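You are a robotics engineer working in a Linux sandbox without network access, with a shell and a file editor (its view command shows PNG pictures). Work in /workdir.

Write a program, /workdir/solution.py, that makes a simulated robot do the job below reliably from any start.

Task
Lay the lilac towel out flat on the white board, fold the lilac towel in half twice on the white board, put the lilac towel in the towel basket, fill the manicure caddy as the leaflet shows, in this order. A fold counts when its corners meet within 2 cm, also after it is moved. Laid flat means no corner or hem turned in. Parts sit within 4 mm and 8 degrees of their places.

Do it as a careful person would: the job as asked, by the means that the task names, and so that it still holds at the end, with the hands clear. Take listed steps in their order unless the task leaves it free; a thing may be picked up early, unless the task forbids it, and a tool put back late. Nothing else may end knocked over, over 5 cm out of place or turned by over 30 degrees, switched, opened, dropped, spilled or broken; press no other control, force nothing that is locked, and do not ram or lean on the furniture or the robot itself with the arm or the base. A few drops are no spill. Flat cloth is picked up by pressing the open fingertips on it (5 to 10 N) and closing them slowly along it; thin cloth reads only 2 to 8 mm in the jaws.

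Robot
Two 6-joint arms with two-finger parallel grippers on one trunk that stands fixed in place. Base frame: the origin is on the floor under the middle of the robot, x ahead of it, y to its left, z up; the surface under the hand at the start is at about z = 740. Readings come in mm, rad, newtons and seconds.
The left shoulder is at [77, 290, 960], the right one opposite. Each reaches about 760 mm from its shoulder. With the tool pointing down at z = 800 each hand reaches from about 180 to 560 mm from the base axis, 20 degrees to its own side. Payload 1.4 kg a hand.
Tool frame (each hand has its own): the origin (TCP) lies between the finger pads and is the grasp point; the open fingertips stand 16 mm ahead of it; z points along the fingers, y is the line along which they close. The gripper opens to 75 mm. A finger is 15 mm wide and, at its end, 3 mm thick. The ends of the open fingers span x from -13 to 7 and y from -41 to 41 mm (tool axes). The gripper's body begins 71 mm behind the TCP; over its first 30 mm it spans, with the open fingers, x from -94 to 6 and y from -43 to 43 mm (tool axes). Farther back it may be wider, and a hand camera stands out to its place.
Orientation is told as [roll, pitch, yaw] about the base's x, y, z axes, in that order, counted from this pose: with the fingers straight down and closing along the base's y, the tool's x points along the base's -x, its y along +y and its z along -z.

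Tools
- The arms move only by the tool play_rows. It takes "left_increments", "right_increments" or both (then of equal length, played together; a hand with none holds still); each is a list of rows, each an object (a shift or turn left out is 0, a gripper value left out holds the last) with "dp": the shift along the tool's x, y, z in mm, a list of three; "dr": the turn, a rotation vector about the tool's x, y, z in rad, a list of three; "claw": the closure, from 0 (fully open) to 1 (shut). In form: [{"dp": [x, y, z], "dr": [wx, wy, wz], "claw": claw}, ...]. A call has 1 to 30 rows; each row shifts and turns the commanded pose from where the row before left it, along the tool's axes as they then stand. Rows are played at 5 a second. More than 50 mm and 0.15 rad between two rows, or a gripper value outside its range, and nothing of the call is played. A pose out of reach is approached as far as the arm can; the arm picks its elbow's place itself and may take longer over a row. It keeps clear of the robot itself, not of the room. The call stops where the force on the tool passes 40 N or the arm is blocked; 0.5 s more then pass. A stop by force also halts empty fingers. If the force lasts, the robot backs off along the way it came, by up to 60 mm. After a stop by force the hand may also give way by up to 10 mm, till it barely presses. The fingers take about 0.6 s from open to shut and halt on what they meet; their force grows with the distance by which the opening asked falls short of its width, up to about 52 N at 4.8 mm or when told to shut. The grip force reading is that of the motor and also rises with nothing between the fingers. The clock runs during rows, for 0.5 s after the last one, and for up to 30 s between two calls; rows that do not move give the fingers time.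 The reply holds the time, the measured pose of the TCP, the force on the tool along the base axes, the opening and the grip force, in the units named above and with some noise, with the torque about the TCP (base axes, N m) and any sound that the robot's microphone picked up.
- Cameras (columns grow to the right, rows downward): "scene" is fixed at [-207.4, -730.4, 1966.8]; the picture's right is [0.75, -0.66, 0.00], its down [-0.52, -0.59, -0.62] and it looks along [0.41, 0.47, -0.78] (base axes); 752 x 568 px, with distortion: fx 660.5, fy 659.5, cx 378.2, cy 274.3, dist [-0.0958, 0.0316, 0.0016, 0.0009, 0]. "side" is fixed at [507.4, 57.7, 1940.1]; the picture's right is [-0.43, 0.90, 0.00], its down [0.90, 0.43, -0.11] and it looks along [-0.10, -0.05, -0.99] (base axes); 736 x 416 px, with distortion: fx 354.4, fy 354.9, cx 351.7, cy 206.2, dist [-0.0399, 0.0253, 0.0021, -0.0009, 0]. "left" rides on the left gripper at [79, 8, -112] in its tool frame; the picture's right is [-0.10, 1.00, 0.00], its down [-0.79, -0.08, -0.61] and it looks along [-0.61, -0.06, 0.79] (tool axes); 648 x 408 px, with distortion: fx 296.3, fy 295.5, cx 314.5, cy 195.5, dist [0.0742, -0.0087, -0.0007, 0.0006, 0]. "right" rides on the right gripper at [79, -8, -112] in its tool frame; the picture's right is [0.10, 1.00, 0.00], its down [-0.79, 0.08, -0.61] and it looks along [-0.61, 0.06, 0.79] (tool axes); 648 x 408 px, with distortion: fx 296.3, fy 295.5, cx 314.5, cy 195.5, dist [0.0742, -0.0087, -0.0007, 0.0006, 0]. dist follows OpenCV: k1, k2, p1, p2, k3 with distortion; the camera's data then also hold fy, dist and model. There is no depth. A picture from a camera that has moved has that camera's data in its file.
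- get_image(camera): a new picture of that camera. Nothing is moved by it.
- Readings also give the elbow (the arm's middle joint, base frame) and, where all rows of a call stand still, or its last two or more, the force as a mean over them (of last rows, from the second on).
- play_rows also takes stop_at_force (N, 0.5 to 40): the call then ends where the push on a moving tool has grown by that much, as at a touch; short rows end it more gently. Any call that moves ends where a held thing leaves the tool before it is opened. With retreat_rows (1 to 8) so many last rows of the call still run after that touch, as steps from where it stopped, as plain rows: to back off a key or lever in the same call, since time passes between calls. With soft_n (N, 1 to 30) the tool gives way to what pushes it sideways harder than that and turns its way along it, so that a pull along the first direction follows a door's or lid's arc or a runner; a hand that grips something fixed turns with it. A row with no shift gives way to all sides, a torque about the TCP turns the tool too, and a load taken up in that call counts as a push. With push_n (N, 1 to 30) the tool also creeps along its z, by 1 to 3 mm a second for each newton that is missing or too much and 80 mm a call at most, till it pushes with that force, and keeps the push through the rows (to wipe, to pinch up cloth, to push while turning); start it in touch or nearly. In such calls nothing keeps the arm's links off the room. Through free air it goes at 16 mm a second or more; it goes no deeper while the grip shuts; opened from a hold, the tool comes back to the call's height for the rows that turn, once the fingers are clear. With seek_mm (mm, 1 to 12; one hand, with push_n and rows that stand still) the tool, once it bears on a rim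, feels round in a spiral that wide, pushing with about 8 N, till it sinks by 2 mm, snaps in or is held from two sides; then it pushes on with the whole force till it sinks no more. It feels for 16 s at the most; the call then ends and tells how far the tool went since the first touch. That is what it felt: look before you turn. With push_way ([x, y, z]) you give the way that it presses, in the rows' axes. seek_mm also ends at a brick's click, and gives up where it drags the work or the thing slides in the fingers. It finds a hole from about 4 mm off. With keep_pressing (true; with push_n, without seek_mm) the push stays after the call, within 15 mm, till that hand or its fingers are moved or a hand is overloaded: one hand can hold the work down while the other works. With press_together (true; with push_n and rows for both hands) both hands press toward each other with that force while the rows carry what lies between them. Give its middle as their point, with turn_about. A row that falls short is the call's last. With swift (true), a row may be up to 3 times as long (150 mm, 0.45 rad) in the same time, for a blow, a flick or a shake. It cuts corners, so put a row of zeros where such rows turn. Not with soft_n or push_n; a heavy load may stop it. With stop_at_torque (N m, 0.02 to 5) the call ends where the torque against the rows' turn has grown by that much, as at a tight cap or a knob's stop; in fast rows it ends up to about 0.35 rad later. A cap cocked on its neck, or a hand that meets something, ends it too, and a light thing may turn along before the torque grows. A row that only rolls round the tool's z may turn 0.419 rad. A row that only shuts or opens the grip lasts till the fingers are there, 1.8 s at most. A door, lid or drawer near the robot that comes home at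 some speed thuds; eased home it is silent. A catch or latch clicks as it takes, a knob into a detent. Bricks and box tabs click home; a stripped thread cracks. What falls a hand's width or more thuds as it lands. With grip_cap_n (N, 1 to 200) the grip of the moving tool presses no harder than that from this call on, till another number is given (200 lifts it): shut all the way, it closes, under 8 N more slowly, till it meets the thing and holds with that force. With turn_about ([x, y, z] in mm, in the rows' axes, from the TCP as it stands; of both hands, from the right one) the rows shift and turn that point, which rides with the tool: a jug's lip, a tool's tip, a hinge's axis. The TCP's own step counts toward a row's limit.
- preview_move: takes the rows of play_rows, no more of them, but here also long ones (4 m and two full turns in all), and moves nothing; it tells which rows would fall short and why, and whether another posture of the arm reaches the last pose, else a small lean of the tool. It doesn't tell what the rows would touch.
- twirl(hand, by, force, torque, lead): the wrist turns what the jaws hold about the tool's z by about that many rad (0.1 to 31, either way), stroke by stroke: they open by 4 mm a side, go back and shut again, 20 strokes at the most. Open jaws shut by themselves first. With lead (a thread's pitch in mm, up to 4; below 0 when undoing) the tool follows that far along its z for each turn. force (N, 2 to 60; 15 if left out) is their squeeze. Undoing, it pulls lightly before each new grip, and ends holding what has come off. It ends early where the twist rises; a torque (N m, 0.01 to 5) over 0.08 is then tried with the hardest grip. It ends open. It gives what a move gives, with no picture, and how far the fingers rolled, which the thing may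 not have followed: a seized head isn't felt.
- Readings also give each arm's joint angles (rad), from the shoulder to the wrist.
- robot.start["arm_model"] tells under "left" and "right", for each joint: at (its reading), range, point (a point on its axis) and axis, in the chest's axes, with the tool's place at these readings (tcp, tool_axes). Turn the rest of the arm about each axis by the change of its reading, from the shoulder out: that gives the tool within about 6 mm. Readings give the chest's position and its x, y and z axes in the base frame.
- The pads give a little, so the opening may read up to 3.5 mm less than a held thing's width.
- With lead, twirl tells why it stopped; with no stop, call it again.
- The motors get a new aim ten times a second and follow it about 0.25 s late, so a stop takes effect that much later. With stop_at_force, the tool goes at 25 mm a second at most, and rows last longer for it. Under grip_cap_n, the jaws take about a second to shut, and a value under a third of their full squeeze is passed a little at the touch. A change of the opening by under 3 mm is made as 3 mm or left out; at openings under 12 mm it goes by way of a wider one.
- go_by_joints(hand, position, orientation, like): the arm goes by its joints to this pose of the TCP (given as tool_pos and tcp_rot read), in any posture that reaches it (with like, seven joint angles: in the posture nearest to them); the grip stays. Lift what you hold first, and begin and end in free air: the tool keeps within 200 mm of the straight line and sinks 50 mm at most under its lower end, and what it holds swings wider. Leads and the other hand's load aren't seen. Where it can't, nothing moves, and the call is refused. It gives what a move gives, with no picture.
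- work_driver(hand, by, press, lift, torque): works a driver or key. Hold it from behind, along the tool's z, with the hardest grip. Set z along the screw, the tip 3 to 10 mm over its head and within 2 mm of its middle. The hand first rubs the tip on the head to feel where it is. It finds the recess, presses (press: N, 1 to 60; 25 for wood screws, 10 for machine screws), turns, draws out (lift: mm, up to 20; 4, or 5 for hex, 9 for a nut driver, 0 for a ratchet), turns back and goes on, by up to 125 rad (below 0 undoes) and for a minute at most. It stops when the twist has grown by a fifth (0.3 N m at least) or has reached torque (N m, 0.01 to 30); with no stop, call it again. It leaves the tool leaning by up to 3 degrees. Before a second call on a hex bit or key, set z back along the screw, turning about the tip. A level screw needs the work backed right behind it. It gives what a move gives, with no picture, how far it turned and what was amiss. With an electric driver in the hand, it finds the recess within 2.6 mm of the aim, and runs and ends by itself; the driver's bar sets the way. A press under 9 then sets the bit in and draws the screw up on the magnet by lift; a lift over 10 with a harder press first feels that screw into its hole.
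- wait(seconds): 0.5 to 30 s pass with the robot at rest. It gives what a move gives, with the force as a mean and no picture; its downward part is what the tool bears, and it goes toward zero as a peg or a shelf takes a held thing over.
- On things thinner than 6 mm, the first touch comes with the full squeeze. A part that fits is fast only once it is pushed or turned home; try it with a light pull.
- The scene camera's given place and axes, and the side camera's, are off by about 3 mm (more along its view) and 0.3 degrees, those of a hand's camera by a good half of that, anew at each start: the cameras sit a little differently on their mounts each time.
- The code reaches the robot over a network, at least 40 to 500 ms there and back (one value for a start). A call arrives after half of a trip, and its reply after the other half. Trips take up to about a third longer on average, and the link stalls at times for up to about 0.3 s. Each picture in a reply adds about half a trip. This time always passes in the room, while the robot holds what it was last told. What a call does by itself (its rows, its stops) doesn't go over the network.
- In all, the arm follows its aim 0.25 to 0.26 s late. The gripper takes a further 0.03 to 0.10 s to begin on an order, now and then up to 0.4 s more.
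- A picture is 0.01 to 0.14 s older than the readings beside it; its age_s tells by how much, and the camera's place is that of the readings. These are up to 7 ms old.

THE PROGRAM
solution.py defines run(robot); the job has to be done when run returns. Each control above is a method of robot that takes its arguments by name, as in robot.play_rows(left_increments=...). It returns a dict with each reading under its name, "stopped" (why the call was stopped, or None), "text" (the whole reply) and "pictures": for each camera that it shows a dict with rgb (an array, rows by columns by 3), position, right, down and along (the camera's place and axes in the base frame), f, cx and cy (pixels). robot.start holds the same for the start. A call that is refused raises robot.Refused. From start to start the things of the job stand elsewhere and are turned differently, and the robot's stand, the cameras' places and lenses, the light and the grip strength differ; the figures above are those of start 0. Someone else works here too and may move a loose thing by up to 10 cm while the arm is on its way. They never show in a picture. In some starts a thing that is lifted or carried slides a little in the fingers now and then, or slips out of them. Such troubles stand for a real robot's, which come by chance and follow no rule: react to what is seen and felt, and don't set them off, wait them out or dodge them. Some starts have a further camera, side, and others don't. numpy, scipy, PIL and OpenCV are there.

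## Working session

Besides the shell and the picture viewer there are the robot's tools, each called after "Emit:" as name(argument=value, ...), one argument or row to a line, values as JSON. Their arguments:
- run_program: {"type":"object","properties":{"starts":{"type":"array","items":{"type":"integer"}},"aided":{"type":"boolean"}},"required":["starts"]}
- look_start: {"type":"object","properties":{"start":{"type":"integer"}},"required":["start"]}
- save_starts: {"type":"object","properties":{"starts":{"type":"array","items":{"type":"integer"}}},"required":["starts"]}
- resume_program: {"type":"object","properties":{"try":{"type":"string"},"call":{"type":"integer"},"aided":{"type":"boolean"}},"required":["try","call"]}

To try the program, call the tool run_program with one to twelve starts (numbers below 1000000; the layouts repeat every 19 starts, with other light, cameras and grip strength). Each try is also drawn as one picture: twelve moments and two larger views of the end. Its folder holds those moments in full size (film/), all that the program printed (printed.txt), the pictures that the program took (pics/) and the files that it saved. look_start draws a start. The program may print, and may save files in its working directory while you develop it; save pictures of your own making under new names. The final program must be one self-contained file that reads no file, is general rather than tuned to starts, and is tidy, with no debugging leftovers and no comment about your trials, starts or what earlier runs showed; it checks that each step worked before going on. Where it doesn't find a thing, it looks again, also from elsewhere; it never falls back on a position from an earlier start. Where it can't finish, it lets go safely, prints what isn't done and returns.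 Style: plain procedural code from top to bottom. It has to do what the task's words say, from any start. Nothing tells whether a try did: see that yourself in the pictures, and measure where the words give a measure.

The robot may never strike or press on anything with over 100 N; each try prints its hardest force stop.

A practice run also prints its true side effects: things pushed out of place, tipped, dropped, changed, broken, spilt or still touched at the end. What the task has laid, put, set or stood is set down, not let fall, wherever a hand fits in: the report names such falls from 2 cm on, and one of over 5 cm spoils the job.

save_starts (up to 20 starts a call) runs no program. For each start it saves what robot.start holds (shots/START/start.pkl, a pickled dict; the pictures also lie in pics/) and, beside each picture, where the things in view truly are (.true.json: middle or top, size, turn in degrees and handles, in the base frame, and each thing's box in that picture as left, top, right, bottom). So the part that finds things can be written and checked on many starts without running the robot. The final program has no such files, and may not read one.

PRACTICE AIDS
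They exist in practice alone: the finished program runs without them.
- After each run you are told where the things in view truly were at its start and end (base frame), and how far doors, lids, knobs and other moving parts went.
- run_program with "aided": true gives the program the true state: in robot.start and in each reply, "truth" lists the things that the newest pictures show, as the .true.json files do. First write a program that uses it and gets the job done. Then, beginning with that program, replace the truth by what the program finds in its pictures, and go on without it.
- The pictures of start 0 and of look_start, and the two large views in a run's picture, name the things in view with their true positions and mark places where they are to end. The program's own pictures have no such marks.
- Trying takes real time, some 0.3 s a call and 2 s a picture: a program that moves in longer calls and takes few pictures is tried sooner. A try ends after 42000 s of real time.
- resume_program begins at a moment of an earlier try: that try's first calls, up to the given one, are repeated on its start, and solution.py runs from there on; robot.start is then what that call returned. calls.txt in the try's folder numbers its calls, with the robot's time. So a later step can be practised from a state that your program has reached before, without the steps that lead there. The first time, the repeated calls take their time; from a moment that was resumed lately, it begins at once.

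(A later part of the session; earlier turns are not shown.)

```bash
cd /workdir; cat src/40_move.py src/60_pinch.py
```

```text
# ---------------------------------------------------------------- room for the hands

BODY_BALLS = np.array([[85, 0, -119, 31], [45, 0, -110, 22], [-44, 0, -166, 45], [-44, 0, -120, 40]]
                      + [[x, y, -88, 24] for x in (-16, -72) for y in (-32, 0, 32)], float)
FINGER_BALLS = np.array([[-3, 1, 6, 9], [-8, 2, -10, 14], [-14, 3, -28, 20], [-8, 12, -56, 17], [-34, 12, -56, 17]], float)
SHELF_MARGINS = np.repeat([0.0, 18.0, 11.0], [2, 8, 10])


def balls(place, axes, width, fingers=True):
    """Centres and radii of balls that fill the hand at these poses."""
    parts = [BODY_BALLS] + [(FINGER_BALLS + [0, width / 2, 0, 0]) * [1, side, 1, 1] for side in (-1, 1) if fingers]
    parts = np.concatenate(parts)
    return place[..., None, :] + parts[:, :3] @ np.swapaxes(axes, -1, -2), parts[:, 3]


def block(pose, size, top, rim=0.0):
    """An upright prism to keep clear of: a rectangle with a rounded rim about it."""
    return SimpleNamespace(pose=np.asarray(pose, float), size=np.asarray(size, float), top=top, rim=rim)


def gap_to(thing, centres, radii):
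    beside = norm(np.maximum(np.abs(local_to(thing.pose, centres)) - thing.size / 2, 0)) - thing.rim
    above = centres[..., 2] - thing.top
    return (np.hypot(np.maximum(beside, 0), np.maximum(above, 0)) + np.minimum(np.maximum(beside, above), 0) - radii).min(-1)


def round_the_board(st):
    """Blocks for what stands about the board: the robot's shelf, the bottles, the leaflet and the basket or, once seen, its walls."""
    board, (far, side) = pose_of(st, "board"), BOARD_SIZE / 2
    parts = [(board, (0, side + 320), (900, 600), 838), (board, (far + 230, side + 50), (400, 640), 1010)]
    if st.basket is None:
        parts.append((board, (0, -side - 310), (900, 600), BASKET_RIM + 4))
    else:
        parts += [(st.basket, way * (BASKET_SIZE / 2 - 8), np.where(way, 20, BASKET_SIZE), BASKET_RIM + 4) for way in np.r_[np.eye(2), -np.eye(2)]]
    return [block([0, 0, 0], SHELF_SIZE, SHELF_TOP + 20, 28)] + [block([*placed(pose, [*place, 0])[:2], pose[2]], size, top)
                                                                 for pose, place, size, top in parts]


def in_the_way(st, hand):
    """The blocks about the board, and one for the other hand while that holds the towel."""
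    centres = balls(*pose_now(st, OTHER[hand]), 40.0)[0]
    middle = (centres.min(0) + centres.max(0)) / 2
    other = block([*middle[:2], 0], np.ptp(centres, axis=0)[:2], centres[:, 2].max() + 60, 45)
    return [other] * (OTHER[hand] in st.grips) + round_the_board(st)


def clearance(place, axes, width, things):
    """The smallest gap between the hand and these things, the table and the robot's own stand."""
    centres, radii = balls(place, axes, width)
    stand = [block([0, 0, 0], SHELF_SIZE, SHELF_TOP), block([0, 0, 0], (0, 0), 2000, 70)]
    stand += [block([*arm_base(hand)[:2], 0], (0, 0), 1040, 70) for hand in HANDS]
    body, body_radii = balls(place, axes, width, fingers=False)
    gaps = [gap_to(thing, centres, radii) for thing in things + stand] + [(body[..., 2] - body_radii).min(-1) - BOARD_Z]
    gaps.append(gap_to(stand[0], centres, radii + SHELF_MARGINS))
    return np.min(gaps, 0)


def arms_apart(st, poses):
    """The room to spare between the two arms when the hands have these poses."""
    (a, a_radii), (b, b_radii) = [balls(*poses[hand], 40.0) for hand in HANDS]
    joints = [chain(hand, joints_to_read(st, hand, *poses[hand]))[2] for hand in HANDS]
    left, right = [np.linspace(points[1:4], points[2:5], 9).reshape(-1, 3) for points in joints]
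    return min((norm(a[:, None] - b) - a_radii[:, None] - b_radii).min() - 15, norm(left[:, None] - right).min() - 150)


def reachable(st, hand, place, axes):
    return joint_room(joints_to_read(st, hand, place, axes))


# ---------------------------------------------------------------- moving the arms

def joints_now(st, hand):
    return joints_for(hand, *read_pose(st.reply, hand))


def pose_now(st, hand):
    return true_pose(st, hand, joints_now(st, hand))


def claw_for(width):
    return float(np.clip(1 - width / 75.0, 0, 1))


def rows_needed(paths, shift, angle):
    """For each step of these paths in joint space, how many rows it takes at this shift and turn a row."""
    needed = 1e-6
    for hand, path in paths.items():
        places, axes = zip(*[chain(hand, q)[:2] for q in path])
        turns = norm(vec_of(np.swapaxes(axes[:-1], 1, 2) @ np.array(axes[1:])))
        needed = np.maximum(needed, np.maximum(norm(np.diff(places, axis=0)) / shift, turns / angle))
    return needed


def play(st, aims, widths=None, **options):
    """Play aims in joint space, one a row where that is allowed. widths: for a hand, the openings that it takes along the way."""
    paths = {hand: np.concatenate([[st.aim[hand]], path]) for hand, path in aims.items()}
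    steps = [(index, part / count) for index, count in enumerate(np.ceil(rows_needed(paths, 48.0, 0.144)))
             for part in range(1, int(count) + 1)]
    for first in range(0, len(steps), 30):
        rows = {}
        for hand, path in paths.items():
            place, axes = chain(hand, st.aim[hand])[:2]
            rows[hand + "_increments"] = []
            for index, share in steps[first:first + 30]:
                st.aim[hand] = path[index] + share * (path[index + 1] - path[index])
                new_place, new_axes = chain(hand, st.aim[hand])[:2]
                row = {"dp": (axes.T @ (new_place - place)).tolist(), "dr": vec_of(axes.T @ new_axes).tolist()}
                if hand in (widths or {}):
                    row["claw"] = claw_for(np.broadcast_to(widths[hand], len(path) - 1)[index])
                rows[hand + "_increments"].append(row)
                place, axes = new_place, new_axes
        st.reply = st.robot.play_rows(**rows, **options)
        if st.reply["stopped"] or "out of reach" in st.reply["text"]:
            for hand in aims:
                st.aim[hand], st.adrift[hand] = joints_now(st, hand), True
            return False
    return True


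def follow(st, paths, speed=45.0, widths=None, **options):
    """Move along paths in joint space, of equal length; each joint's aim leads it by its drag."""
    aims = {}
    for hand, path in paths.items():
        moves = np.diff(np.concatenate([[joints_now(st, hand)], path]), axis=0)
        led = np.clip(path + JOINT_DRAG * np.tanh(moves * len(path) / 0.01), JOINT_LOW - 0.02, JOINT_HIGH + 0.02)
        aims[hand] = np.concatenate([[st.aim[hand]], led])
    done = np.r_[0, np.cumsum(rows_needed(aims, speed, 0.13))]
    count = int(np.ceil(done[-1] + min(2.5, done[-1]) + 0.5))
    pace = np.minimum(np.minimum((np.arange(count) + 1) / 2, (count - np.arange(count) - 0.5) / 3.5), 1)
    marks = np.cumsum(pace) * done[-1] / pace.sum()
    return play(st, {hand: np.stack([np.interp(marks, done, joint) for joint in path.T], -1)
                     for hand, path in aims.items()}, widths, **options)


def through(st, hand, poses):
    """A path in joint space on straight lines through true poses, from where the hand is."""
    poses, shares = [pose_now(st, hand)] + list(poses), np.linspace(0, 1, 13)[1:]
    path = []
    for (start, start_axes), (end, end_axes) in zip(poses, poses[1:]):
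        first, last = joints_to_read(st, hand, start, start_axes), joints_to_read(st, hand, end, end_axes)
        swing = vec_of(start_axes.T @ end_axes)
        for share in shares:
            axes = start_axes @ rot_of(share * swing) if norm(swing) < 0.5 else true_pose(st, hand, first + share * (last - first))[1]
            path.append(joints_to_read(st, hand, start + share * (end - start), axes))
    return np.clip(path, JOINT_LOW, JOINT_HIGH)


def go(st, poses, speed=30.0, widths=None, **options):
    """Take hands on straight lines through their lists of poses."""
    return follow(st, {hand: through(st, hand, way) for hand, way in poses.items()}, speed, widths, **options)


def swing_to(st, goals, things, widths=None, speed=45.0):
    """Take hands to poses by their joints, by a higher way where the direct one passes too near these things."""
    paths = {}
    for hand, (place, axes) in goals.items():
        start, end = joints_now(st, hand), np.clip(joints_to_read(st, hand, place, axes), JOINT_LOW, JOINT_HIGH)
        best = (-np.inf, None)
        for rise in (0.0, 0.15, 0.3, 0.5, 0.7):
            shares = np.linspace(0, 1, 25)[1:, None]
            arch = np.minimum(1.6 * np.sin(np.pi * shares), 1) * rise * np.array([0, -1, 0.25, 0.4, 0, 0])
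            path = np.clip(start + shares * (end - start) + arch, JOINT_LOW, JOINT_HIGH)
            places, turned = map(np.array, zip(*[true_pose(st, hand, q) for q in path]))
            gaps = np.minimum(clearance(places, turned, 75.0, things), places[:, 2] - 790)
            spare = min((gaps - np.minimum(25, np.linspace(gaps[0], gaps[-1], len(gaps)) - 3)).min(), 0)
            best = max(best, (spare, path), key=lambda item: item[0])
        paths[hand] = best[1]
    arrived = follow(st, paths, speed, widths)
    for hand in goals:
        if arrived and st.adrift[hand]:
            anchor(st, hand)
    return arrived


def anchor(st, hand):
    """After a stop the commanded pose is only roughly known: set it anew."""
    place, axes = chain(hand, st.aim[hand])[:2]
    angles = Rotation.from_matrix(axes @ tool_axes(0.0, 0.0).T).as_euler("xyz")
    try:
        st.reply = st.robot.go_by_joints(hand=hand, position=place.tolist(), orientation=angles.tolist(),
                                         like=st.reply[hand + "_joint angles"])
        st.adrift[hand] = bool(st.reply["stopped"])
    except st.robot.Refused:
        pass


def settle(st, goals, within=2.0, tries=3):
    """Close in on true poses, joint by joint, against the joints' drag."""
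    for _ in range(tries):
        aims = {}
        for hand, (place, axes) in goals.items():
            now, now_axes = pose_now(st, hand)
            if norm(now - place) > within or norm(vec_of(now_axes.T @ axes)) > 0.01 * within:
                q, wanted = joints_now(st, hand), joints_to_read(st, hand, place, axes)
                way = np.sign(wanted - q) * (np.abs(wanted - q) > 0.0008 * within)
                lead = np.clip(way * (st.aim[hand] - q), 0.6 * JOINT_DRAG, 1.6 * JOINT_DRAG)
                aims[hand] = np.clip(q + 0.8 * (wanted - q) + way * lead, JOINT_LOW - 0.03, JOINT_HIGH + 0.03)
        if not aims:
            return True
        shift_aims(st, aims)
    return all(norm(pose_now(st, hand)[0] - place) <= within for hand, (place, _) in goals.items())


def shift_aims(st, aims, widths=None, rows=3):
    """Bring the aims straight to these joint angles."""
    rows = max(rows, *[int(np.abs(aim - st.aim[hand]).sum() / 0.09) + 1 for hand, aim in aims.items()])
    return play(st, {hand: np.linspace(st.aim[hand], aim, rows + 1)[1:] for hand, aim in aims.items()}, widths)


def tip_pose(tip, axes):
    return tip - axes @ FINGERTIP, axes


def tip_now(st, hand):
    place, axes = pose_now(st, hand)
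    return place + axes @ FINGERTIP


def least_costly(st, hand, tip, axes, cost, things, width, room=0.05):
    """Of these axes, the least costly with which the fingertips get to tip: (cost, pose), or (inf, None)."""
    place = tip - axes @ FINGERTIP
    q = joints_to_read(st, hand, place, axes)
    cost = np.where(joint_room(q) > room, cost + np.maximum(0.85 - q[:, 2], 0), np.inf)
    fit = np.isfinite(cost)
    cost[fit] += np.where(clearance(place[fit], axes[fit], width, things) > 5, 0, np.inf)
    best = cost.argmin()
    return cost[best], (place[best], axes[best]) if np.isfinite(cost[best]) else None


def leaning(st, hand, tip, axes, things, width=5.0):
    """The pose nearest to these axes that has the fingertips at tip, or as near to it as the arm reaches."""
    spin, lean = [grid.ravel() for grid in np.meshgrid(np.arange(-12, 13) * 0.15, np.arange(-10, 29) * 0.05)]
    facing = turn(2, azimuth(hand, tip))
    easy = arm_base(hand) + 400 * turn(2, azimuth(hand, pose_of(st, "board")))[:, 0]
    for share in np.linspace(0, 1, 21):
        choices = facing @ turn(1, -lean) @ facing.T @ turn(2, spin) @ rot_of(min(4 * share, 1) * np.cross(UP, axes[:, 2])) @ axes
        pose = least_costly(st, hand, tip + share * (easy - tip) * [1, 1, 0], choices, np.abs(lean) + 1.5 * np.abs(spin), things, width)[1]
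        if pose is not None:
            return pose
    raise OutOfReach("the arm does not get there")


def pressing(hand, q, force):
    """The aim at which an arm that is held at q pushes with this force at its fingertips."""
    place, axes, points, ways = chain(hand, q)
    torques = np.cross(ways, place + axes @ FINGERTIP - points) @ force / 1000
    return q + torques / JOINT_STIFFNESS + 0.6 * JOINT_DRAG * np.tanh(torques / JOINT_STIFFNESS / JOINT_DRAG)


def set_jaws(st, widths, rows=1):
    """Open or shut the fingers, evenly over so many rows."""
    steps = {hand: np.linspace(st.reply[hand + "_grip_width"], width, rows + 1)[1:] for hand, width in widths.items()}
    tremble = np.array([0, 0, 0, 0, 0, 1e-3]) * ((rows - 1 - np.arange(rows)) % 2)[:, None]
    play(st, {hand: st.aim[hand] + tremble for hand in widths}, steps)


def park(st, hands):
    """Hands high and to the side, out of each other's way and of the cameras'."""
    spots = {hand: (np.array([290.0, 330.0 * SIDE[hand], 990.0]), tool_axes(0.0, 0.25)) for hand in hands}
    spots = {hand: spot for hand, spot in spots.items() if norm(pose_now(st, hand)[0] - spot[0]) > 40}
    if spots:
        swing_to(st, spots, round_the_board(st))


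def viewpoint(st, hand, points, things, distance=420.0, unlike=(), width=0.0):
    """A pose from which this hand's camera sees the points well: steeply, from about that distance."""
    random = np.random.default_rng(0)
    count, middle, own = 30000, points.mean(0), st.camera[hand]
    margin = cv2.erode(finger_mask(st, hand, width), np.ones((25, 25), np.uint8), borderValue=0)
    sight = unit(np.c_[random.normal(0, 0.6, (count, 2)), np.ones(count)])
    tried = np.c_[middle + sight * distance * random.uniform(0.7, 1.5, (count, 1)), random.uniform(-0.3, 0.9, count),
                  random.normal(0, 0.35, count), random.uniform(-1.8, 1.8, count)]
    for spread in (1.0, 1.0, 0.5, 0.0):
        camera = tried[:, :3]
        axes = tool_axes(azimuth(hand, camera), tried[:, 3]) @ turn(0, tried[:, 4]) @ turn(2, tried[:, 5])
        place = camera - axes @ own.place
        q = joints_to_read(st, hand, place, axes)
        fit = (joint_room(q) > 0.08) & (q[:, 2] > 0.8) & (place[:, 2] > 850)
        fit[fit] = clearance(place[fit], axes[fit], width, things) > 30
        if not fit.any():
            raise OutOfReach("no pose to look from")
        place, axes, camera, q, tried = place[fit], axes[fit], camera[fit], q[fit], tried[fit]
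        local, away = (points - place[:, None]) @ axes, camera[:, None] - points
        seen = sample(margin, project(own, local)) * ((local - own.place) @ own.axes[:, 2] > 50)
        seen *= past_shelf(camera[:, None], points)
        score = (4 * seen.mean(1) - np.arccos(unit(away)[..., 2]).mean(1)
                 - np.abs(np.log(norm(away).mean(1) / distance)) - 0.1 * norm(q - joints_now(st, hand)))
        for other in unlike:
            score -= 2.0 * np.exp(-(norm(unit(camera - middle) - unit(other - middle)) / 0.3) ** 2)
        best = tried[np.argsort(-score)[:40]]
        tried = np.repeat(best, 50, 0)
        tried = np.r_[best, tried + spread * random.normal(size=tried.shape) * [30, 30, 30, 0.1, 0.1, 0.2]]
    return place[score.argmax()], axes[score.argmax()]


def board_points(st):
    return placed(pose_of(st, "board"), level_grid((-200, -240), (201, 241), 80, BOARD_Z).reshape(-1, 3))


def look_over(st, hand, points, views=(), distance=420.0):
    """Take the hand to where it sees these points, from a side that these views have not taken, and look."""
    things = in_the_way(st, hand)
    swing_to(st, {hand: viewpoint(st, hand, points, things, distance, [view.place for view in views])}, things, {hand: 0.0})
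    return look_at_board(st, hand)


def locate_board(st, views):
    """Find the board in these views, else in new ones of the table ahead."""
    for hand, ahead in (("left", 400.0), ("right", 400.0), ("left", 540.0), ("right", 540.0), (None, None)):
        if find_board(st, views):
            fitted = [register(st, seat_camera(st, view), "board", board_edges, (28, 12, 5, 3), 40)
                      for view in views if view.name in HANDS]
            if any(fitted) or hand is None:
                return
        else:
            set_pose(st, "board", (ahead or 0.0, 0.0, 0.0), 100.0)
        if hand:
            park(st, HANDS)
            things = round_the_board(st)
            views = views + [look(st, "scene")]
            swing_to(st, {hand: viewpoint(st, hand, board_points(st), things)}, things, {hand: 0.0})
            views.append(look(st, hand))
    raise GiveUp("the white board is not to be seen")
# ---------------------------------------------------------------- holding the towel

HEM_INSET, HEM_DEPTH, CORNER_DEPTH = 20.0, 39.0, 45.0


def square_to(way, toward):
    """The unit vector at right angles to way that points more to the side of toward."""
    across = unit([-way[1], way[0]])
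    return across if across @ toward >= 0 else -across


def plan_pinch(st, hand, edge, inward, depth, corner=None, thick=2.6, margin=7.0, facing=(0, 0), rock=1.0):
    """How to pinch the towel at its edge, or None: the outer finger beyond the edge, the inner one depth within it.

    The hand leans so that both fingers bear; while they shut, the lean grows up to rock times, to keep the outer one down.
    """
    width = depth + margin
    side, pitch = [grid.ravel() for grid in np.meshgrid([-1, 1], np.arange(-4, 18) * 0.05)]
    yaw = bearing(inward) + side * np.pi / 2
    cost, pose = least_costly(st, hand, at_height(edge + inward * (depth - margin) / 2, BOARD_Z), tool_axes(yaw, pitch),
                              np.abs(pitch - 0.15) + 0.3 * (heading(yaw) @ facing < 0), in_the_way(st, hand), width, 0.07)
    if pose is None:
        return None
    return SimpleNamespace(edge=edge, inward=inward, depth=depth, margin=margin, width=width, thick=thick, corner=corner, cost=cost,
                           rock=rock, axes=rot_of(np.cross(at_height(inward, 0), UP) * thick / width) @ pose[1])


def pinch_pose(grip, up, shut=0.0):
    """The pose at the pinch's beginning (shut 0) or end (1); the inner finger stays while the outer one sweeps in."""
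    along, rock = (grip.depth - grip.margin) / 2 + shut * (grip.width / 2 - 3), 1 / max(1 - shut, 1 / grip.rock)
    axes = rot_of(np.cross(at_height(grip.inward, 0), UP) * (rock - 1) * grip.thick / grip.width) @ grip.axes
    return tip_pose(at_height(grip.edge + along * grip.inward, BOARD_Z + grip.thick * (1 - rock * (1 - shut) / 2) + up), axes)


def aim_pinch(st, hand, grip):
    """Correct a pinch by a picture from above it; False if the towel is not there any more."""
    towel = towel_map(st, look_at_board(st, hand), BOARD_Z + max(grip.thick, 3.0))
    if grip.corner is not None and read_map(towel, ndimage.binary_erosion(towel.seen, iterations=12), grip.corner) > 0.9:
        corner = corner_near(towel, grip.corner, 25)
        if corner is None:
            return False
        grip.edge, grip.corner = grip.edge + corner - grip.corner, corner
    along = np.arange(-22.0, 50.0)
    strip = grip.edge + along[:, None, None] * grip.inward + np.arange(-7, 8, 2)[:, None] * square_to(grip.inward, grip.inward)
    if read_map(towel, towel.seen, strip[:50]).min() < 0.9:
        return True
    cloth = read_map(towel, towel.mask, strip).max(1) > 0.5
    if not cloth.any():
        return False
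    if not cloth[0]:
        grip.edge = grip.edge + along[cloth.argmax()] * grip.inward
    return True


def holds(st, hand):
    return 0.8 < st.reply[hand + "_grip_width"] < 26


def side_by_side(st, spots, things):
    """Poses for these (fingertips, axes) by hand; two hands lean outward as far as keeps them clear of each other."""
    if len(spots) == 1:
        return {hand: leaning(st, hand, *spot, things) for hand, spot in spots.items()}
    hinge = unit(np.cross(UP, spots["left"][0] - spots["right"][0]))
    for lean in np.arange(0, 0.7, 0.15):
        poses = {hand: leaning(st, hand, tip, rot_of(SIDE[hand] * lean * hinge) @ axes, things) for hand, (tip, axes) in spots.items()}
        if arms_apart(st, poses) > 15:
            break
    return poses


def carry(st, ways, speed):
    """Take the hands through their lists of (fingertips, axes); False if the towel has left one of them."""
    poses = [side_by_side(st, dict(zip(ways, spots)), round_the_board(st)) for spots in zip(*ways.values())]
    arrived = go(st, {hand: [pose[hand] for pose in poses] for hand in ways}, speed)
    st.grips = {hand: grip for hand, grip in st.grips.items() if holds(st, hand)}
    return arrived and all(hand in st.grips for hand in ways)


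def pinch(st, grips, force=7.0, high=14.0):
    """Pinch the towel and raise it a little; False unless each of these hands has got it."""
    things = in_the_way(st, next(iter(grips)))
    park(st, [hand for hand in HANDS if hand not in grips and hand not in st.grips])
    above = side_by_side(st, {hand: (at_height(grip.edge + grip.inward * grip.depth / 2, BOARD_Z + high + 60), grip.axes)
                              for hand, grip in grips.items()}, things)
    if not swing_to(st, above, things, {hand: grip.width for hand, grip in grips.items()}):
        return False
    for hand, grip in grips.items():
        if not aim_pinch(st, hand, grip) and norm(grip.edge - st.missed) > 15:
            st.missed = grip.edge
            return False
    if not go(st, {hand: [pinch_pose(grip, high)] for hand, grip in grips.items()}, 18):
        return False
    settle(st, {hand: pinch_pose(grip, high) for hand, grip in grips.items()}, 2.5, 1)
    pushes = {hand: [pressing(hand, joints_to_read(st, hand, *pinch_pose(grip, 1, shut)), at_height(1.5 * shut ** 0.3 * grip.inward, -force))
                     for shut in np.linspace(0, 1, 9)] for hand, grip in grips.items()}
    if not (go(st, {hand: [pinch_pose(grip, 3)] for hand, grip in grips.items()}, 8)
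            and shift_aims(st, {hand: push[0] for hand, push in pushes.items()})):
        return False
    play(st, {hand: push[1:] for hand, push in pushes.items()}, {hand: np.linspace(grip.width, 0, 9)[1:] for hand, grip in grips.items()})
    for hand, grip in grips.items():
        grip.tip = tip_now(st, hand)
    st.grips.update(grips)
    return carry(st, {hand: [(grip.tip + 30 * UP, grip.axes)] for hand, grip in grips.items()}, 12)


def unpinch(st, hand, inward, axes, force=8.0):
    """Undo a pinch where the hand is: the inner finger holds the towel down while the outer one strokes its end flat."""
    grip = SimpleNamespace(**{**vars(st.grips.pop(hand)), "inward": inward, "axes": axes, "rock": 1.0})
    grip.edge = tip_now(st, hand)[:2] - (grip.depth - 3) * inward
    pushes = [pressing(hand, joints_to_read(st, hand, *pinch_pose(grip, 1, shut)), -force * UP) for shut in np.linspace(1, 0, 9)]
    shift_aims(st, {hand: pushes[0]})
    play(st, {hand: pushes[1:]}, {hand: np.linspace(st.reply[hand + "_grip_width"], grip.width, 9)[1:]})
    go(st, {hand: [tip_pose(tip_now(st, hand) + at_height(-out * inward, up), axes) for out, up in ((0, 15), (12, 28), (18, 75))]}, 14)


def let_go(st, hands, width=40.0, way=(0, 0), steps=((0, 30), (0, 80))):
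    """Open the fingers and leave in steps of (along this way, up)."""
    set_jaws(st, {hand: width for hand in hands}, 3)
    st.grips = {hand: grip for hand, grip in st.grips.items() if hand not in hands}
    go(st, {hand: [leaning(st, hand, tip_now(st, hand) + at_height(along * np.asarray(way), up), pose_now(st, hand)[1], round_the_board(st), width)
                   for along, up in steps] for hand in hands}, 14)


def brush_out(st, way):
    """Let go of a hem and brush over it, so that it unrolls."""
    let_go(st, HANDS, 40.0, way, ((18, 3), (38, 7), (42, 70)))


def lay_back(st):
    """Lay the towel back to where it was pinched and let go of it."""
    if st.grips:
        carry(st, {hand: [((tip_now(st, hand) + grip.tip) / 2 + 30 * UP, grip.axes), (grip.tip + 10 * UP, grip.axes)]
                   for hand, grip in st.grips.items()}, 16)
    low = [hand for hand in HANDS if hand in st.grips or tip_now(st, hand)[2] < 800]
    if low:
        let_go(st, low)
```

```bash
cd /workdir; cat src/50_outline.py src/62_flatten.py
```

```text
# ---------------------------------------------------------------- seeing the towel

TOWEL_LONG, TOWEL_SHORT = 366.0, 274.0
CLOTH_Z = 748.0
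CELL = 2.0

# Flat, halved and quartered: the outline's sides, its height, and the length beyond which one half overhangs the other.
SHAPES = (((TOWEL_SHORT + 3, TOWEL_LONG + 3), CLOTH_Z, 400.0), ((140.0, TOWEL_LONG), 753.0, 400.0), ((143.0, 186.0), 762.0, 187.0))


def towel_map(st, view, z=CLOTH_Z):
    """The towel as this view shows it on a level about the board: its mask, what is in sight, and its shading."""
    middle = pose_of(st, "board")[:2]
    grid = level_grid(middle - (320, 600), middle + (320, 380), CELL, z)
    pixels = project(view, grid)
    colours = sample(view.soft, pixels)
    seen = in_sight(view, pixels) & (unit(view.place - grid)[..., 2] > 0.35)
    score = cv2.GaussianBlur(lilac(colours), (0, 0), 0.7)
    cool = seen & (warmth(colours) < 0.45)
    near = cool & (np.abs(grid[..., 0] - middle[0]) < 220) & (grid[..., 1] < middle[1] + 230)
    mask = np.zeros(seen.shape, bool)
    if (score[near] > 0.2).sum() > 200:
        cloth = np.median(score[near & (score > 0.16)])
        labels, count = ndimage.label(ndimage.binary_opening(cool & (score > cloth - 0.17)))
        sizes = ndimage.sum(near, labels, np.arange(1, count + 1))
        mask = ndimage.binary_fill_holes(np.isin(labels, 1 + np.flatnonzero(sizes > 0.2 * sizes.max(initial=0))))
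    return SimpleNamespace(grid=grid[..., :2], mask=mask, seen=seen, shade=np.log(colours.sum(-1) + 1), view=view,
                           area=mask.sum() * CELL ** 2)


def read_map(towel, layer, points):
    return sample(layer, ((np.asarray(points)[..., :2] - towel.grid[0, 0]) / CELL)[..., ::-1])


def outline(towel):
    """Points 2 mm apart round the towel, counterclockwise, and which of them are true edge, not the end of sight."""
    fine = cv2.resize(cv2.GaussianBlur(towel.mask.astype(np.float32), (0, 0), 0.6), None, fx=2, fy=2) > 0.4
    contours = cv2.findContours(fine.astype(np.uint8), cv2.RETR_EXTERNAL, cv2.CHAIN_APPROX_NONE)[0]
    if not contours:
        return np.zeros((0, 2)), np.zeros(0, bool)
    points = towel.grid[0, 0] + (max(contours, key=len)[:, 0, ::-1] - 0.5) * CELL / 2
    points = ndimage.gaussian_filter1d(points, 1.5, axis=0, mode="wrap")
    if cv2.contourArea(points.astype(np.float32), True) < 0:
        points = points[::-1]
    run = np.r_[0, np.cumsum(norm(np.diff(points, axis=0)))]
    points = np.stack([np.interp(np.arange(0, run[-1], 2.0), run, column) for column in points.T], -1)
    return points, read_map(towel, ndimage.binary_erosion(towel.seen, iterations=2), points) > 0.9


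def fit_line(points):
    middle = points.mean(0)
    way = np.linalg.svd(points - middle, full_matrices=False)[2][0]
    return middle, way * np.sign(way @ (points[-1] - points[0]))


def cross(a, b):
    return a[..., 0] * b[..., 1] - a[..., 1] * b[..., 0]


def towel_corners(towel):
    """The outline's corners: place, the ways and straight lengths of the two sides, and how like a hem's corner each is."""
    points, real = outline(towel)
    if len(points) < 80:
        return []
    ahead, behind = np.roll(points, -13, 0) - points, np.roll(points, 13, 0) - points
    angle = (bearing(behind) - bearing(ahead)) % (2 * np.pi)
    corners = []
    for index in np.flatnonzero((angle == ndimage.minimum_filter1d(angle, 19, mode="wrap")) & (angle < 2.35) & real):
        lines, lengths = [], []
        for sense in (1, -1):
            chosen = (index + sense * np.arange(4, min(200, len(points) // 2))) % len(points)
            side, count = points[chosen], 12
            while count < len(side) and real[chosen[count]]:
                middle, way = fit_line(side[:count + 1])
                if np.abs(cross(side[:count + 1] - middle, way)).max() > 2.2 + 0.022 * count:
                    break
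                count += 3
            lines.append((fit_line(side[:min(count, 28)]), fit_line(side[:count])[1]))
            lengths.append(2.0 * count + 6 if real[chosen[:9]].all() else 0.0)
        ((a, a_way), a_far), ((b, b_way), b_far) = lines
        place = a + a_way * cross(b - a, b_way) / (cross(a_way, b_way) + 1e-9)
        blunt = norm(points - place).min()
        if blunt > 14:
            place = points[index]
        opening = (bearing(b_way) - bearing(a_way)) % (2 * np.pi)
        inside = place + np.arange(7, 46, 2.0)[:, None, None] * a_way + np.arange(7, 46, 2.0)[None, :, None] * b_way
        rough = np.percentile(norm(np.stack(np.gradient(read_map(towel, towel.shade, inside), 2.0), -1)), 95)
        flaws = ((opening - np.pi / 2) / 0.2) ** 2 + (max(blunt - 3, 0) / 4) ** 2 + (max(rough - 0.004, 0) / 0.008) ** 2
        flaws += sum((max(75 - length, 0) / 35) ** 2 for length in lengths)
        corners.append(SimpleNamespace(place=place, sides=np.array([a_far, b_far]), lengths=np.array(lengths), opening=opening,
                                       inward=unit(a_way + b_way), like=1 / (1 + flaws)))
    return corners


def corner_near(towel, place, within):
    """The place of the outline's corner that is nearest to this one, or None."""
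    places = [corner.place for corner in towel_corners(towel) if corner.opening > 1.0 and norm(corner.place - place) < within]
    return min(places, key=lambda found: norm(found - place), default=None)


def corner_from_above(st, hand, place, sides):
    """Where two sides of the halved towel meet near this place, by a look down on it. sides: their ways from the corner.

    From beyond a side, the lower ply makes the outline; from within, the upper one.
    """
    view = look_over(st, hand, at_height(place + (rectangle((110, 110)) + 25) @ sides, BOARD_Z), distance=300.0)
    for along, across in (sides, sides[::-1]):
        edge, real = outline(towel_map(st, view, CLOTH_Z + 11 * ((view.place[:2] - place) @ across > 0)))
        local = (edge[real] - place) @ np.linalg.inv([along, across])
        beside = local[(np.abs(local[:, 0] - 55) < 25) & (np.abs(local[:, 1]) < 35), 1]
        if len(beside) > 12:
            place = place + np.median(beside) * across
    return place


def see_towel(st, tries=3):
    """A map of the whole towel, from further places if the first picture does not show all of it."""
    views, best, points, misses = [], (0.0, None), board_points(st), 0
    for hand in ("right", "left", "right", "left") if tries else ():
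        park(st, [OTHER[hand]])
        loosen(st, "board", 1.0)
        view = look_over(st, hand, points, views)
        views.append(view)
        misses = (misses + 1) * (not st.board_seen)
        if misses == 2:
            locate_board(st, views)
            return see_towel(st, tries - 1)
        if misses and best[1] is None:
            continue
        towel = towel_map(st, view)
        if towel.area < 12000:
            points = board_points(st) - [0, 300 * (hand == "left"), 0]
            continue
        edge, real = outline(towel)
        best = max(best, (real.mean(), towel), key=lambda item: item[0])
        if best[0] > 0.98:
            break
        points = at_height(edge.mean(0) + (edge[::8] - edge.mean(0)) * 1.3, CLOTH_Z)
    if best[1] is None:
        raise GiveUp("the towel is not to be seen")
    return best[1]


def four_corners(edge, pose):
    """Where the sides of a roughly square outline meet, and the points of those sides; or None."""
    tips = [(local_to(pose, edge) @ way).argmax() for way in rectangle((2, 2))]
    sides = [edge[np.arange(a, b + len(edge) * (b < a)) % len(edge)] for a, b in zip(tips, np.roll(tips, -1))]
    if min(map(len, sides)) < 40:
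        return None
    places = []
    for before, after in zip(sides[-1:] + sides[:-1], sides):
        (a, a_way), (b, b_way) = fit_line(before[-40:-6]), fit_line(after[6:40])
        places.append(a + a_way * cross(b - a, b_way) / (cross(a_way, b_way) + 1e-9))
    return np.array(places), sides


def flaws_of(towel, places, sides, stage, pose, room):
    """How far an outline is from the shape of this stage, lying squarely within this room; 1 is the limit for each."""
    size, z, longest = SHAPES[stage]
    ends, eye = np.roll(places, -1, 0), towel.view.place
    spans = local_to(pose, places) - local_to(pose, ends)
    slant = abs((eye[:2] - places.mean(0)) @ heading(pose[2] + np.pi / 2)) / (eye[2] - z)
    furrows = (ndimage.grey_closing(towel.shade, 7) - towel.shade)[ndimage.distance_transform_edt(towel.mask) > 19]
    return {"creased": (furrows > 0.13).sum() / 25,
            "area": abs(towel.area / np.prod(size) - 1) * size[0] / 13,
            "size": np.abs(norm(spans) - np.tile(size, 2)).max() / 21,
            "long": (norm(spans[1::2]).mean() - 9 * slant) / longest,
            "skew": abs(norm(places[0] - places[2]) - norm(places[1] - places[3])) / 42,
            "blunt": max(norm(side[0] - place) for side, place in zip(sides, places)) / 16,
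            "bent": max(np.abs(cross(side - a, unit(b - a))).max() for side, a, b in zip(sides, places, ends)) / 18,
            "turned": np.abs(spans[1::2, 0]).max() / size[1] / 0.2,
            "off": (2 * np.abs(local_to(pose, np.concatenate(sides))) / room).max()}


def as_rectangle(st, view, stage, pose, room=BOARD_SIZE + 16):
    """The towel's corners by (far, hand), if it shows as the smooth rectangle that it is after so many folds; else None."""
    towel = towel_map(st, view, SHAPES[stage][1])
    edge = outline(towel)[0]
    found = four_corners(edge, pose) if len(edge) >= 80 else None
    if found is None or max(flaws_of(towel, *found, stage, pose, room).values()) >= 1:
        return None
    return dict(zip(((1, "left"), (0, "left"), (0, "right"), (1, "right")), found[0]))


# ---------------------------------------------------------------- laying the towel out flat
#
# Held by the two corners of one hem, the towel hangs open and can be laid down flat. Where no such two corners
# show, one hand draws the towel out over the board: its last end is a corner, and so is the one across from that.

DIAGONAL_SPAN = 365.0


def flat_place(st):
    """Where the middle of the flat towel belongs, in the board's axes: on the board, and clear of the robot's shelf."""
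    return np.array([np.clip(395.0 - pose_of(st, "board")[0], -23.0, 33.0), 0.0])


def rated_corners(st, towel):
    """The outline's corners, each with the chance that it is one of the towel's own."""
    corners = towel_corners(towel)
    for corner in corners:
        corner.like = max(corner.like, 0.4 * (towel.area > 0.92 * TOWEL_LONG * TOWEL_SHORT and abs(corner.opening - np.pi / 2) < 0.3))
        hinted = [sure for place, sure in st.hints if norm(corner.place - place) < 40 and corner.opening < 2.0]
        corner.sure = max(corner.like, 0.12 * np.exp(-corner.opening), *hinted)
        corner.luck = np.exp(st.random.normal(0, 0.03 * st.rounds))
    return corners


def plan_corner(st, hand, corner, toward):
    """The best pinch at a corner for a pull toward this way, or None.

    Of the cloth in the fingers, lead is to face the other hand, or crease if the towel is laid on its other face.
    """
    hem, other = corner.sides[np.argsort(-corner.sides @ toward)]
    by_hem = hem @ toward > corner.inward @ toward
    options = [(0.2, corner.place, corner.inward, CORNER_DEPTH)]
    if by_hem and corner.like > 0.3:
        options.append((0.0, corner.place + HEM_INSET * hem, square_to(hem, other), HEM_DEPTH))
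    grips = []
    for cost, edge, inward, depth in options:
        lead, crease = (hem, square_to(inward, hem - other)) if by_hem else (inward, inward)
        grip = plan_pinch(st, hand, edge, inward, depth, corner.place if corner.like > 0.5 else None, facing=crease * by_hem)
        if grip is not None:
            grip.cost, grip.sure, grip.lead, grip.crease = grip.cost + cost, corner.sure, lead, crease
            grips.append(grip)
    return min(grips, key=lambda grip: grip.cost, default=None)


def cost_of_both(st, grips):
    """The cost of two pinches at once; without end if one is out of reach or the arms would meet."""
    if None in grips.values() or arms_apart(st, {hand: pinch_pose(grip, 20) for hand, grip in grips.items()}) < 15:
        return np.inf
    return sum(grip.cost for grip in grips.values())


def hem_shows(towel, a, b):
    """From 0 to 1: how plainly an edge runs all the way between two corners, with nothing lying across it."""
    share, across = np.linspace(0.22, 0.92, 36)[:, None], square_to(b - a, (0, 1))
    slope = np.abs(np.tensordot(across, np.gradient(towel.shade - towel.mask, CELL), 1))
    first, last, bulge = [grid.ravel() for grid in np.meshgrid(*[np.arange(-reach, reach + 1, 3.0) for reach in (21, 9, 15)])]
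    aside = (1 - share) * first + share * last + 4 * share * (1 - share) * bulge
    paths = read_map(towel, ndimage.maximum_filter(slope, 2), a + share[..., None] * (b - a) + aside[..., None] * across)
    grain = np.median(slope[towel.mask]) + 0.001
    return np.clip(np.percentile(paths, 12, axis=0).max() / grain - 1.3, 0, 1)


def pair_worth(towel, a, b):
    """What it is worth to hold these two corners: most those of a long hem, least those of a diagonal."""
    span = norm(a.place - b.place)
    if span < 190:
        return 0.0
    shows, chance = hem_shows(towel, a.place, b.place), a.sure * b.sure
    odds = 1 + 6 * shows * np.exp(-(min(abs(span - TOWEL_SHORT + 8), abs(span - TOWEL_LONG + 8)) / 25) ** 2)
    worth = np.interp(span, (190, 240, 290, 320, 385, 400), (0.0, 0.65, 0.65, 1.0, 1.0, 0.0)) * (0.25 + 0.75 * shows)
    return chance * odds / (1 + chance * (odds - 1)) * max(worth, 0.25 * (span > 340)) * a.luck * b.luck


def best_pair(st, towel, corners):
    """Pinches for both hands at the likely ends of a hem, or None."""
    best = (0.17, None)
    for left in corners:
        for right in corners:
            way = right.place - left.place
            worth = pair_worth(towel, left, right) * (0.6 + 0.2 * (left.like + right.like)) * (way[1] < -0.25 * norm(way))
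            if worth > best[0]:
                grips = {"left": plan_corner(st, "left", left, way), "right": plan_corner(st, "right", right, -way)}
                best = max(best, (worth * np.exp(-0.2 * cost_of_both(st, grips)), grips), key=lambda item: item[0])
    return best[1]


def best_turn(st, towel):
    """For an open towel that lies crosswise: pinches near the ends of a diagonal and the angle to turn it by; or None."""
    box = cv2.boxPoints(cv2.minAreaRect(outline(towel)[0].astype(np.float32))).astype(float)
    along = square_to(min(box[1] - box[0], box[2] - box[1], key=norm), (1, 0))
    if towel.area < 0.85 * TOWEL_LONG * TOWEL_SHORT or along[0] < 0.75:
        return None
    best, left = (np.inf, None), square_to(along, (0, 1))
    for offset in (130, -130, 90, -90):
        grips = {hand: plan_pinch(st, hand, box.mean(0) + SIDE[hand] * (offset * along + TOWEL_SHORT / 2 * left),
                                  -SIDE[hand] * left, HEM_DEPTH) for hand in HANDS}
        angle = pose_of(st, "board")[2] + np.sign(offset) * np.pi / 2 - bearing(along)
        best = min(best, (cost_of_both(st, grips) + abs(angle) - abs(offset) / 30, (grips, angle)), key=lambda item: item[0])
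    return best[1]


def way_to_place(st, towel):
    """The towel's middle, and the way from there to where it belongs."""
    middle = at_height(towel.grid[towel.mask].mean(0), BOARD_Z)
    return middle, placed(pose_of(st, "board"), [*flat_place(st), BOARD_Z]) - middle


def best_slide(st, towel):
    """For an open towel that lies out of place: a pinch at the side that is to lead it back; or None."""
    edge, (middle, shift) = outline(towel)[0], way_to_place(st, towel)
    if towel.area < 0.8 * TOWEL_LONG * TOWEL_SHORT or norm(shift) < 30:
        return None
    index = (unit(edge - middle[:2]) @ shift[:2]).argmax()
    inward = square_to(edge[(index + 8) % len(edge)] - edge[index - 8], -shift[:2])
    grips = {hand: plan_pinch(st, hand, edge[index], inward, HEM_DEPTH) for hand in HANDS}
    hand = min((hand for hand in HANDS if grips[hand]), key=lambda hand: grips[hand].cost, default=None)
    return hand and {hand: grips[hand]}


def best_single(st, towel, corners, anywhere):
    """A pinch for one hand at the likeliest corner or, if asked for or where none is in reach, anywhere on the towel."""
    options = [(corner.sure * corner.luck, hand, plan_corner(st, hand, corner, corner.inward)) for corner in corners for hand in HANDS]
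    inside = towel.grid[ndimage.binary_erosion(towel.mask, iterations=12)]
    for spot in st.random.permutation(inside)[:6]:
        for hand in HANDS:
            inward = heading(azimuth(hand, spot) + np.pi / 2)
            grip = plan_pinch(st, hand, spot - 20 * inward, inward, CORNER_DEPTH)
            if grip is not None:
                grip.sure = 0.0
            options.append((10.0 if anywhere else 0.005, hand, grip))
    options = [(worth * np.exp(-0.5 * grip.cost + 0.15 * SIDE[hand]), {hand: grip}) for worth, hand, grip in options if grip is not None]
    if not options:
        raise GiveUp("the towel is out of reach")
    return max(options, key=lambda item: item[0])[1]


def turned(grip, way, to):
    """The pinch's axes, turned about the upright so that this way of the cloth in it points that way."""
    return turn(2, bearing(to) - bearing(way)) @ grip.axes


def draw_out(st, hand):
    """Let the towel hang from one hand, then trail it over the board to that hand's side, keeping hold."""
    grip, board = st.grips[hand], pose_of(st, "board")
    begin = np.array([np.clip(board[0] - 110, 280, 350), board[1] - 140 * SIDE[hand]])
    end = np.array([np.clip(board[0] + 130, 520, 610), board[1] + 190 * SIDE[hand]])
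    axes, tip = turned(grip, grip.inward, begin - end), tip_now(st, hand)
    grip.lead = grip.crease = grip.inward
    park(st, [OTHER[hand]])
    over = at_height((tip[:2] + board[:2]) / 2, max(tip[2], 1000))
    way = [(spot, pose_now(st, hand)[1]) for spot in (tip + 40 * UP, over)]
    if not carry(st, {hand: way + [(at_height(begin, 1190), axes)]}, 35):
        return False
    way = [(at_height(begin + share * (end - begin), z), axes) for share, z in ((0.12, 1130), (0.5, 980), (0.85, 860), (1, 815))]
    return carry(st, {hand: way}, 25)


def second_corner(st, hand):
    """While the other hand holds the towel: a pinch for this one at another corner than it has just left, or None."""
    left_at = tip_now(st, hand)[:2]
    other, tip, points = st.grips[OTHER[hand]], tip_now(st, OTHER[hand]), board_points(st)
    towel = towel_map(st, look_over(st, hand, points[norm(points[:, :2] - tip[:2]) > 170]))
    edge, raised = outline(towel)[0], tip[2] > BOARD_Z + 40
    if not len(edge):
        return None
    st.hints = [(edge[norm(edge - tip[:2]).argmax()], 0.45)] * int(raised)
    held = SimpleNamespace(place=tip[:2] + (45 if raised else 25) * unit(tip[:2] - edge.mean(0)), sure=0.9, luck=1.0)
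    best = (0.05, None)
    for corner in rated_corners(st, towel):
        worth = pair_worth(towel, held, corner) * (other.sure > 0.3)
        if raised and corner.sure > 0.4 and norm(corner.place - tip[:2]) > 310:
            worth = max(worth, 0.09)
        grip = plan_corner(st, hand, corner, held.place - corner.place) if worth > best[0] else None
        if grip is not None and arms_apart(st, {hand: pinch_pose(grip, 20), OTHER[hand]: pose_now(st, OTHER[hand])}) > 15:
            best = max(best, (worth * np.exp(-0.3 * grip.cost), grip if raised or norm(corner.place - left_at) > 70 else None), key=lambda item: item[0])
    return best[1]


def spread_out(st):
    """Lift the towel by both hands, pull its hem straight and lay it down from the board's near end to its far end.

    Gives the span between the hands, or zero if the towel was lost.
    """
    grips, board = dict(st.grips), pose_of(st, "board")
    tips = {hand: tip_now(st, hand) for hand in HANDS}
    way, middle = (tips["left"] - tips["right"])[:2], (tips["left"] + tips["right"])[:2] / 2
    axes = {hand: turned(grip, grip.lead if SIDE[hand] * cross(grip.lead, grip.inward) < 0 else grip.crease,
                         -SIDE[hand] * heading(board[2] + np.pi / 2)) for hand, grip in grips.items()}
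    ahead, aside = flat_place(st)

    def ways(half, *spots):
        return {hand: [(placed(board, [x, aside + SIDE[hand] * half, z]), axes[hand]) for x, z in spots] for hand in HANDS}

    half, hang = np.clip(norm(way) / 2 - 15, 95, 145), np.clip(430.0 - board[0], -60, 60)
    swing, centre = wrap(board[2] + np.pi / 2 - bearing(way)), placed(board, [hang, aside, 0])[:2]
    lift = {hand: [(at_height(middle + share * (centre - middle) + SIDE[hand] * reach * heading(bearing(way) + share * swing), z),
                    axes[hand] if share > 0.6 else turn(2, share * swing) @ pose_now(st, hand)[1])
                   for share, reach, z in ((0, norm(way) / 2 - 10, 880), (0.35, half, 1000), (0.7, half, 1060), (1, half, 1080))] for hand in HANDS}
    if not carry(st, lift, 30):
        return 0.0
    for half in np.arange(half + 15, 240, 12.5):
        if not carry(st, ways(half, (hang, 1080)), 10):
            return 0.0
        span = norm(tip_now(st, "left") - tip_now(st, "right"))
        if 2 * half - span > 14:
            break
    length, end = TOWEL_SHORT - 30, ahead + TOWEL_SHORT / 2 - 40
    if span < 285:
        length, end, aside = TOWEL_LONG - 30, min(end + 102, 668 - board[0], 195), np.clip(-board[1], -50, 30)
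    spots = [(end - back, BOARD_Z + up) for back, up in ((length + 25, length + 60), (length + 12, length + 10),
                                                         (0.65 * length, 0.69 * length), (0.22 * length, 0.26 * length), (0, 10))]
    if not carry(st, ways(span / 2 + 2, spots[0]), 25) or not carry(st, ways(span / 2 + 2, *spots[1:]), 20):
        return 0.0
    sure, beyond = (0.85, (0, 28)) if span > DIAGONAL_SPAN else (0.55, (20, 20))
    st.hints = [(tip_now(st, hand)[:2] + turn(2, board[2])[:2, :2] @ (beyond[0], SIDE[hand] * beyond[1]), sure) for hand in HANDS]
    return span


def turn_round(st, towel, angle):
    """Slide the open towel round on the board, and to its place."""
    grips, (middle, shift) = dict(st.grips), way_to_place(st, towel)
    carry(st, {hand: [(at_height(middle + share * shift + 1.01 * turn(2, share * angle) @ (grip.tip - middle), BOARD_Z + 14),
                       turn(2, share * angle) @ grip.axes) for share in np.linspace(0, 1, 9)] for hand, grip in grips.items()}, 16)
    st.hints = []


def work_toward_hem(st):
    """Go from the present hold to one at the two ends of a hem, and spread the towel by that."""
    lying = False
    for _ in range(4):
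        if len(st.grips) == 1:
            hand = next(iter(st.grips))
            second = (lying or draw_out(st, hand)) and second_corner(st, OTHER[hand])
            if not second or not pinch(st, {OTHER[hand]: second}):
                return
        span = spread_out(st)
        lying = span > DIAGONAL_SPAN
        if lying:
            let_go(st, ["right" if st.grips["left"].sure > 0.3 else "left"])
            grip, = st.grips.values()
            grip.lead, grip.crease, grip.sure = grip.inward, grip.inward, 0.9
        elif span > 0:
            brush_out(st, heading(pose_of(st, "board")[2]))
        if len(st.grips) != 1:
            return


def open_up(st, towel):
    """One round of opening the towel; it ends with the hands empty. Rounds that gain nothing lead to a fresh start."""
    st.rounds += 1
    st.stale, st.widest = (st.stale + 1) * (towel.area < st.widest + 3000), max(st.widest, towel.area)
    corners = rated_corners(st, towel)
    grips, angle = best_turn(st, towel) or (best_pair(st, towel, corners), None)
    if grips is None:
        grips, angle = best_slide(st, towel), 0.0
    if grips is None or st.stale > 3:
        grips, angle = best_single(st, towel, corners, st.rounds % 8 == 0), None
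        st.widest = 0.0
    if not pinch(st, grips):
        lay_back(st)
    elif angle is not None:
        turn_round(st, towel, angle)
    else:
        work_toward_hem(st)
    set_down(st)


def set_down(st):
    """Lower the hands that hold the towel to the board, let go, and take all hands up."""
    low = {hand: [(at_height(tip_now(st, hand), BOARD_Z + 20), pose_now(st, hand)[1])] for hand in st.grips if tip_now(st, hand)[2] > BOARD_Z + 30}
    if low:
        carry(st, low, 20)
    hands = [hand for hand in HANDS if hand in st.grips or tip_now(st, hand)[2] < 800]
    if hands:
        let_go(st, hands)
```

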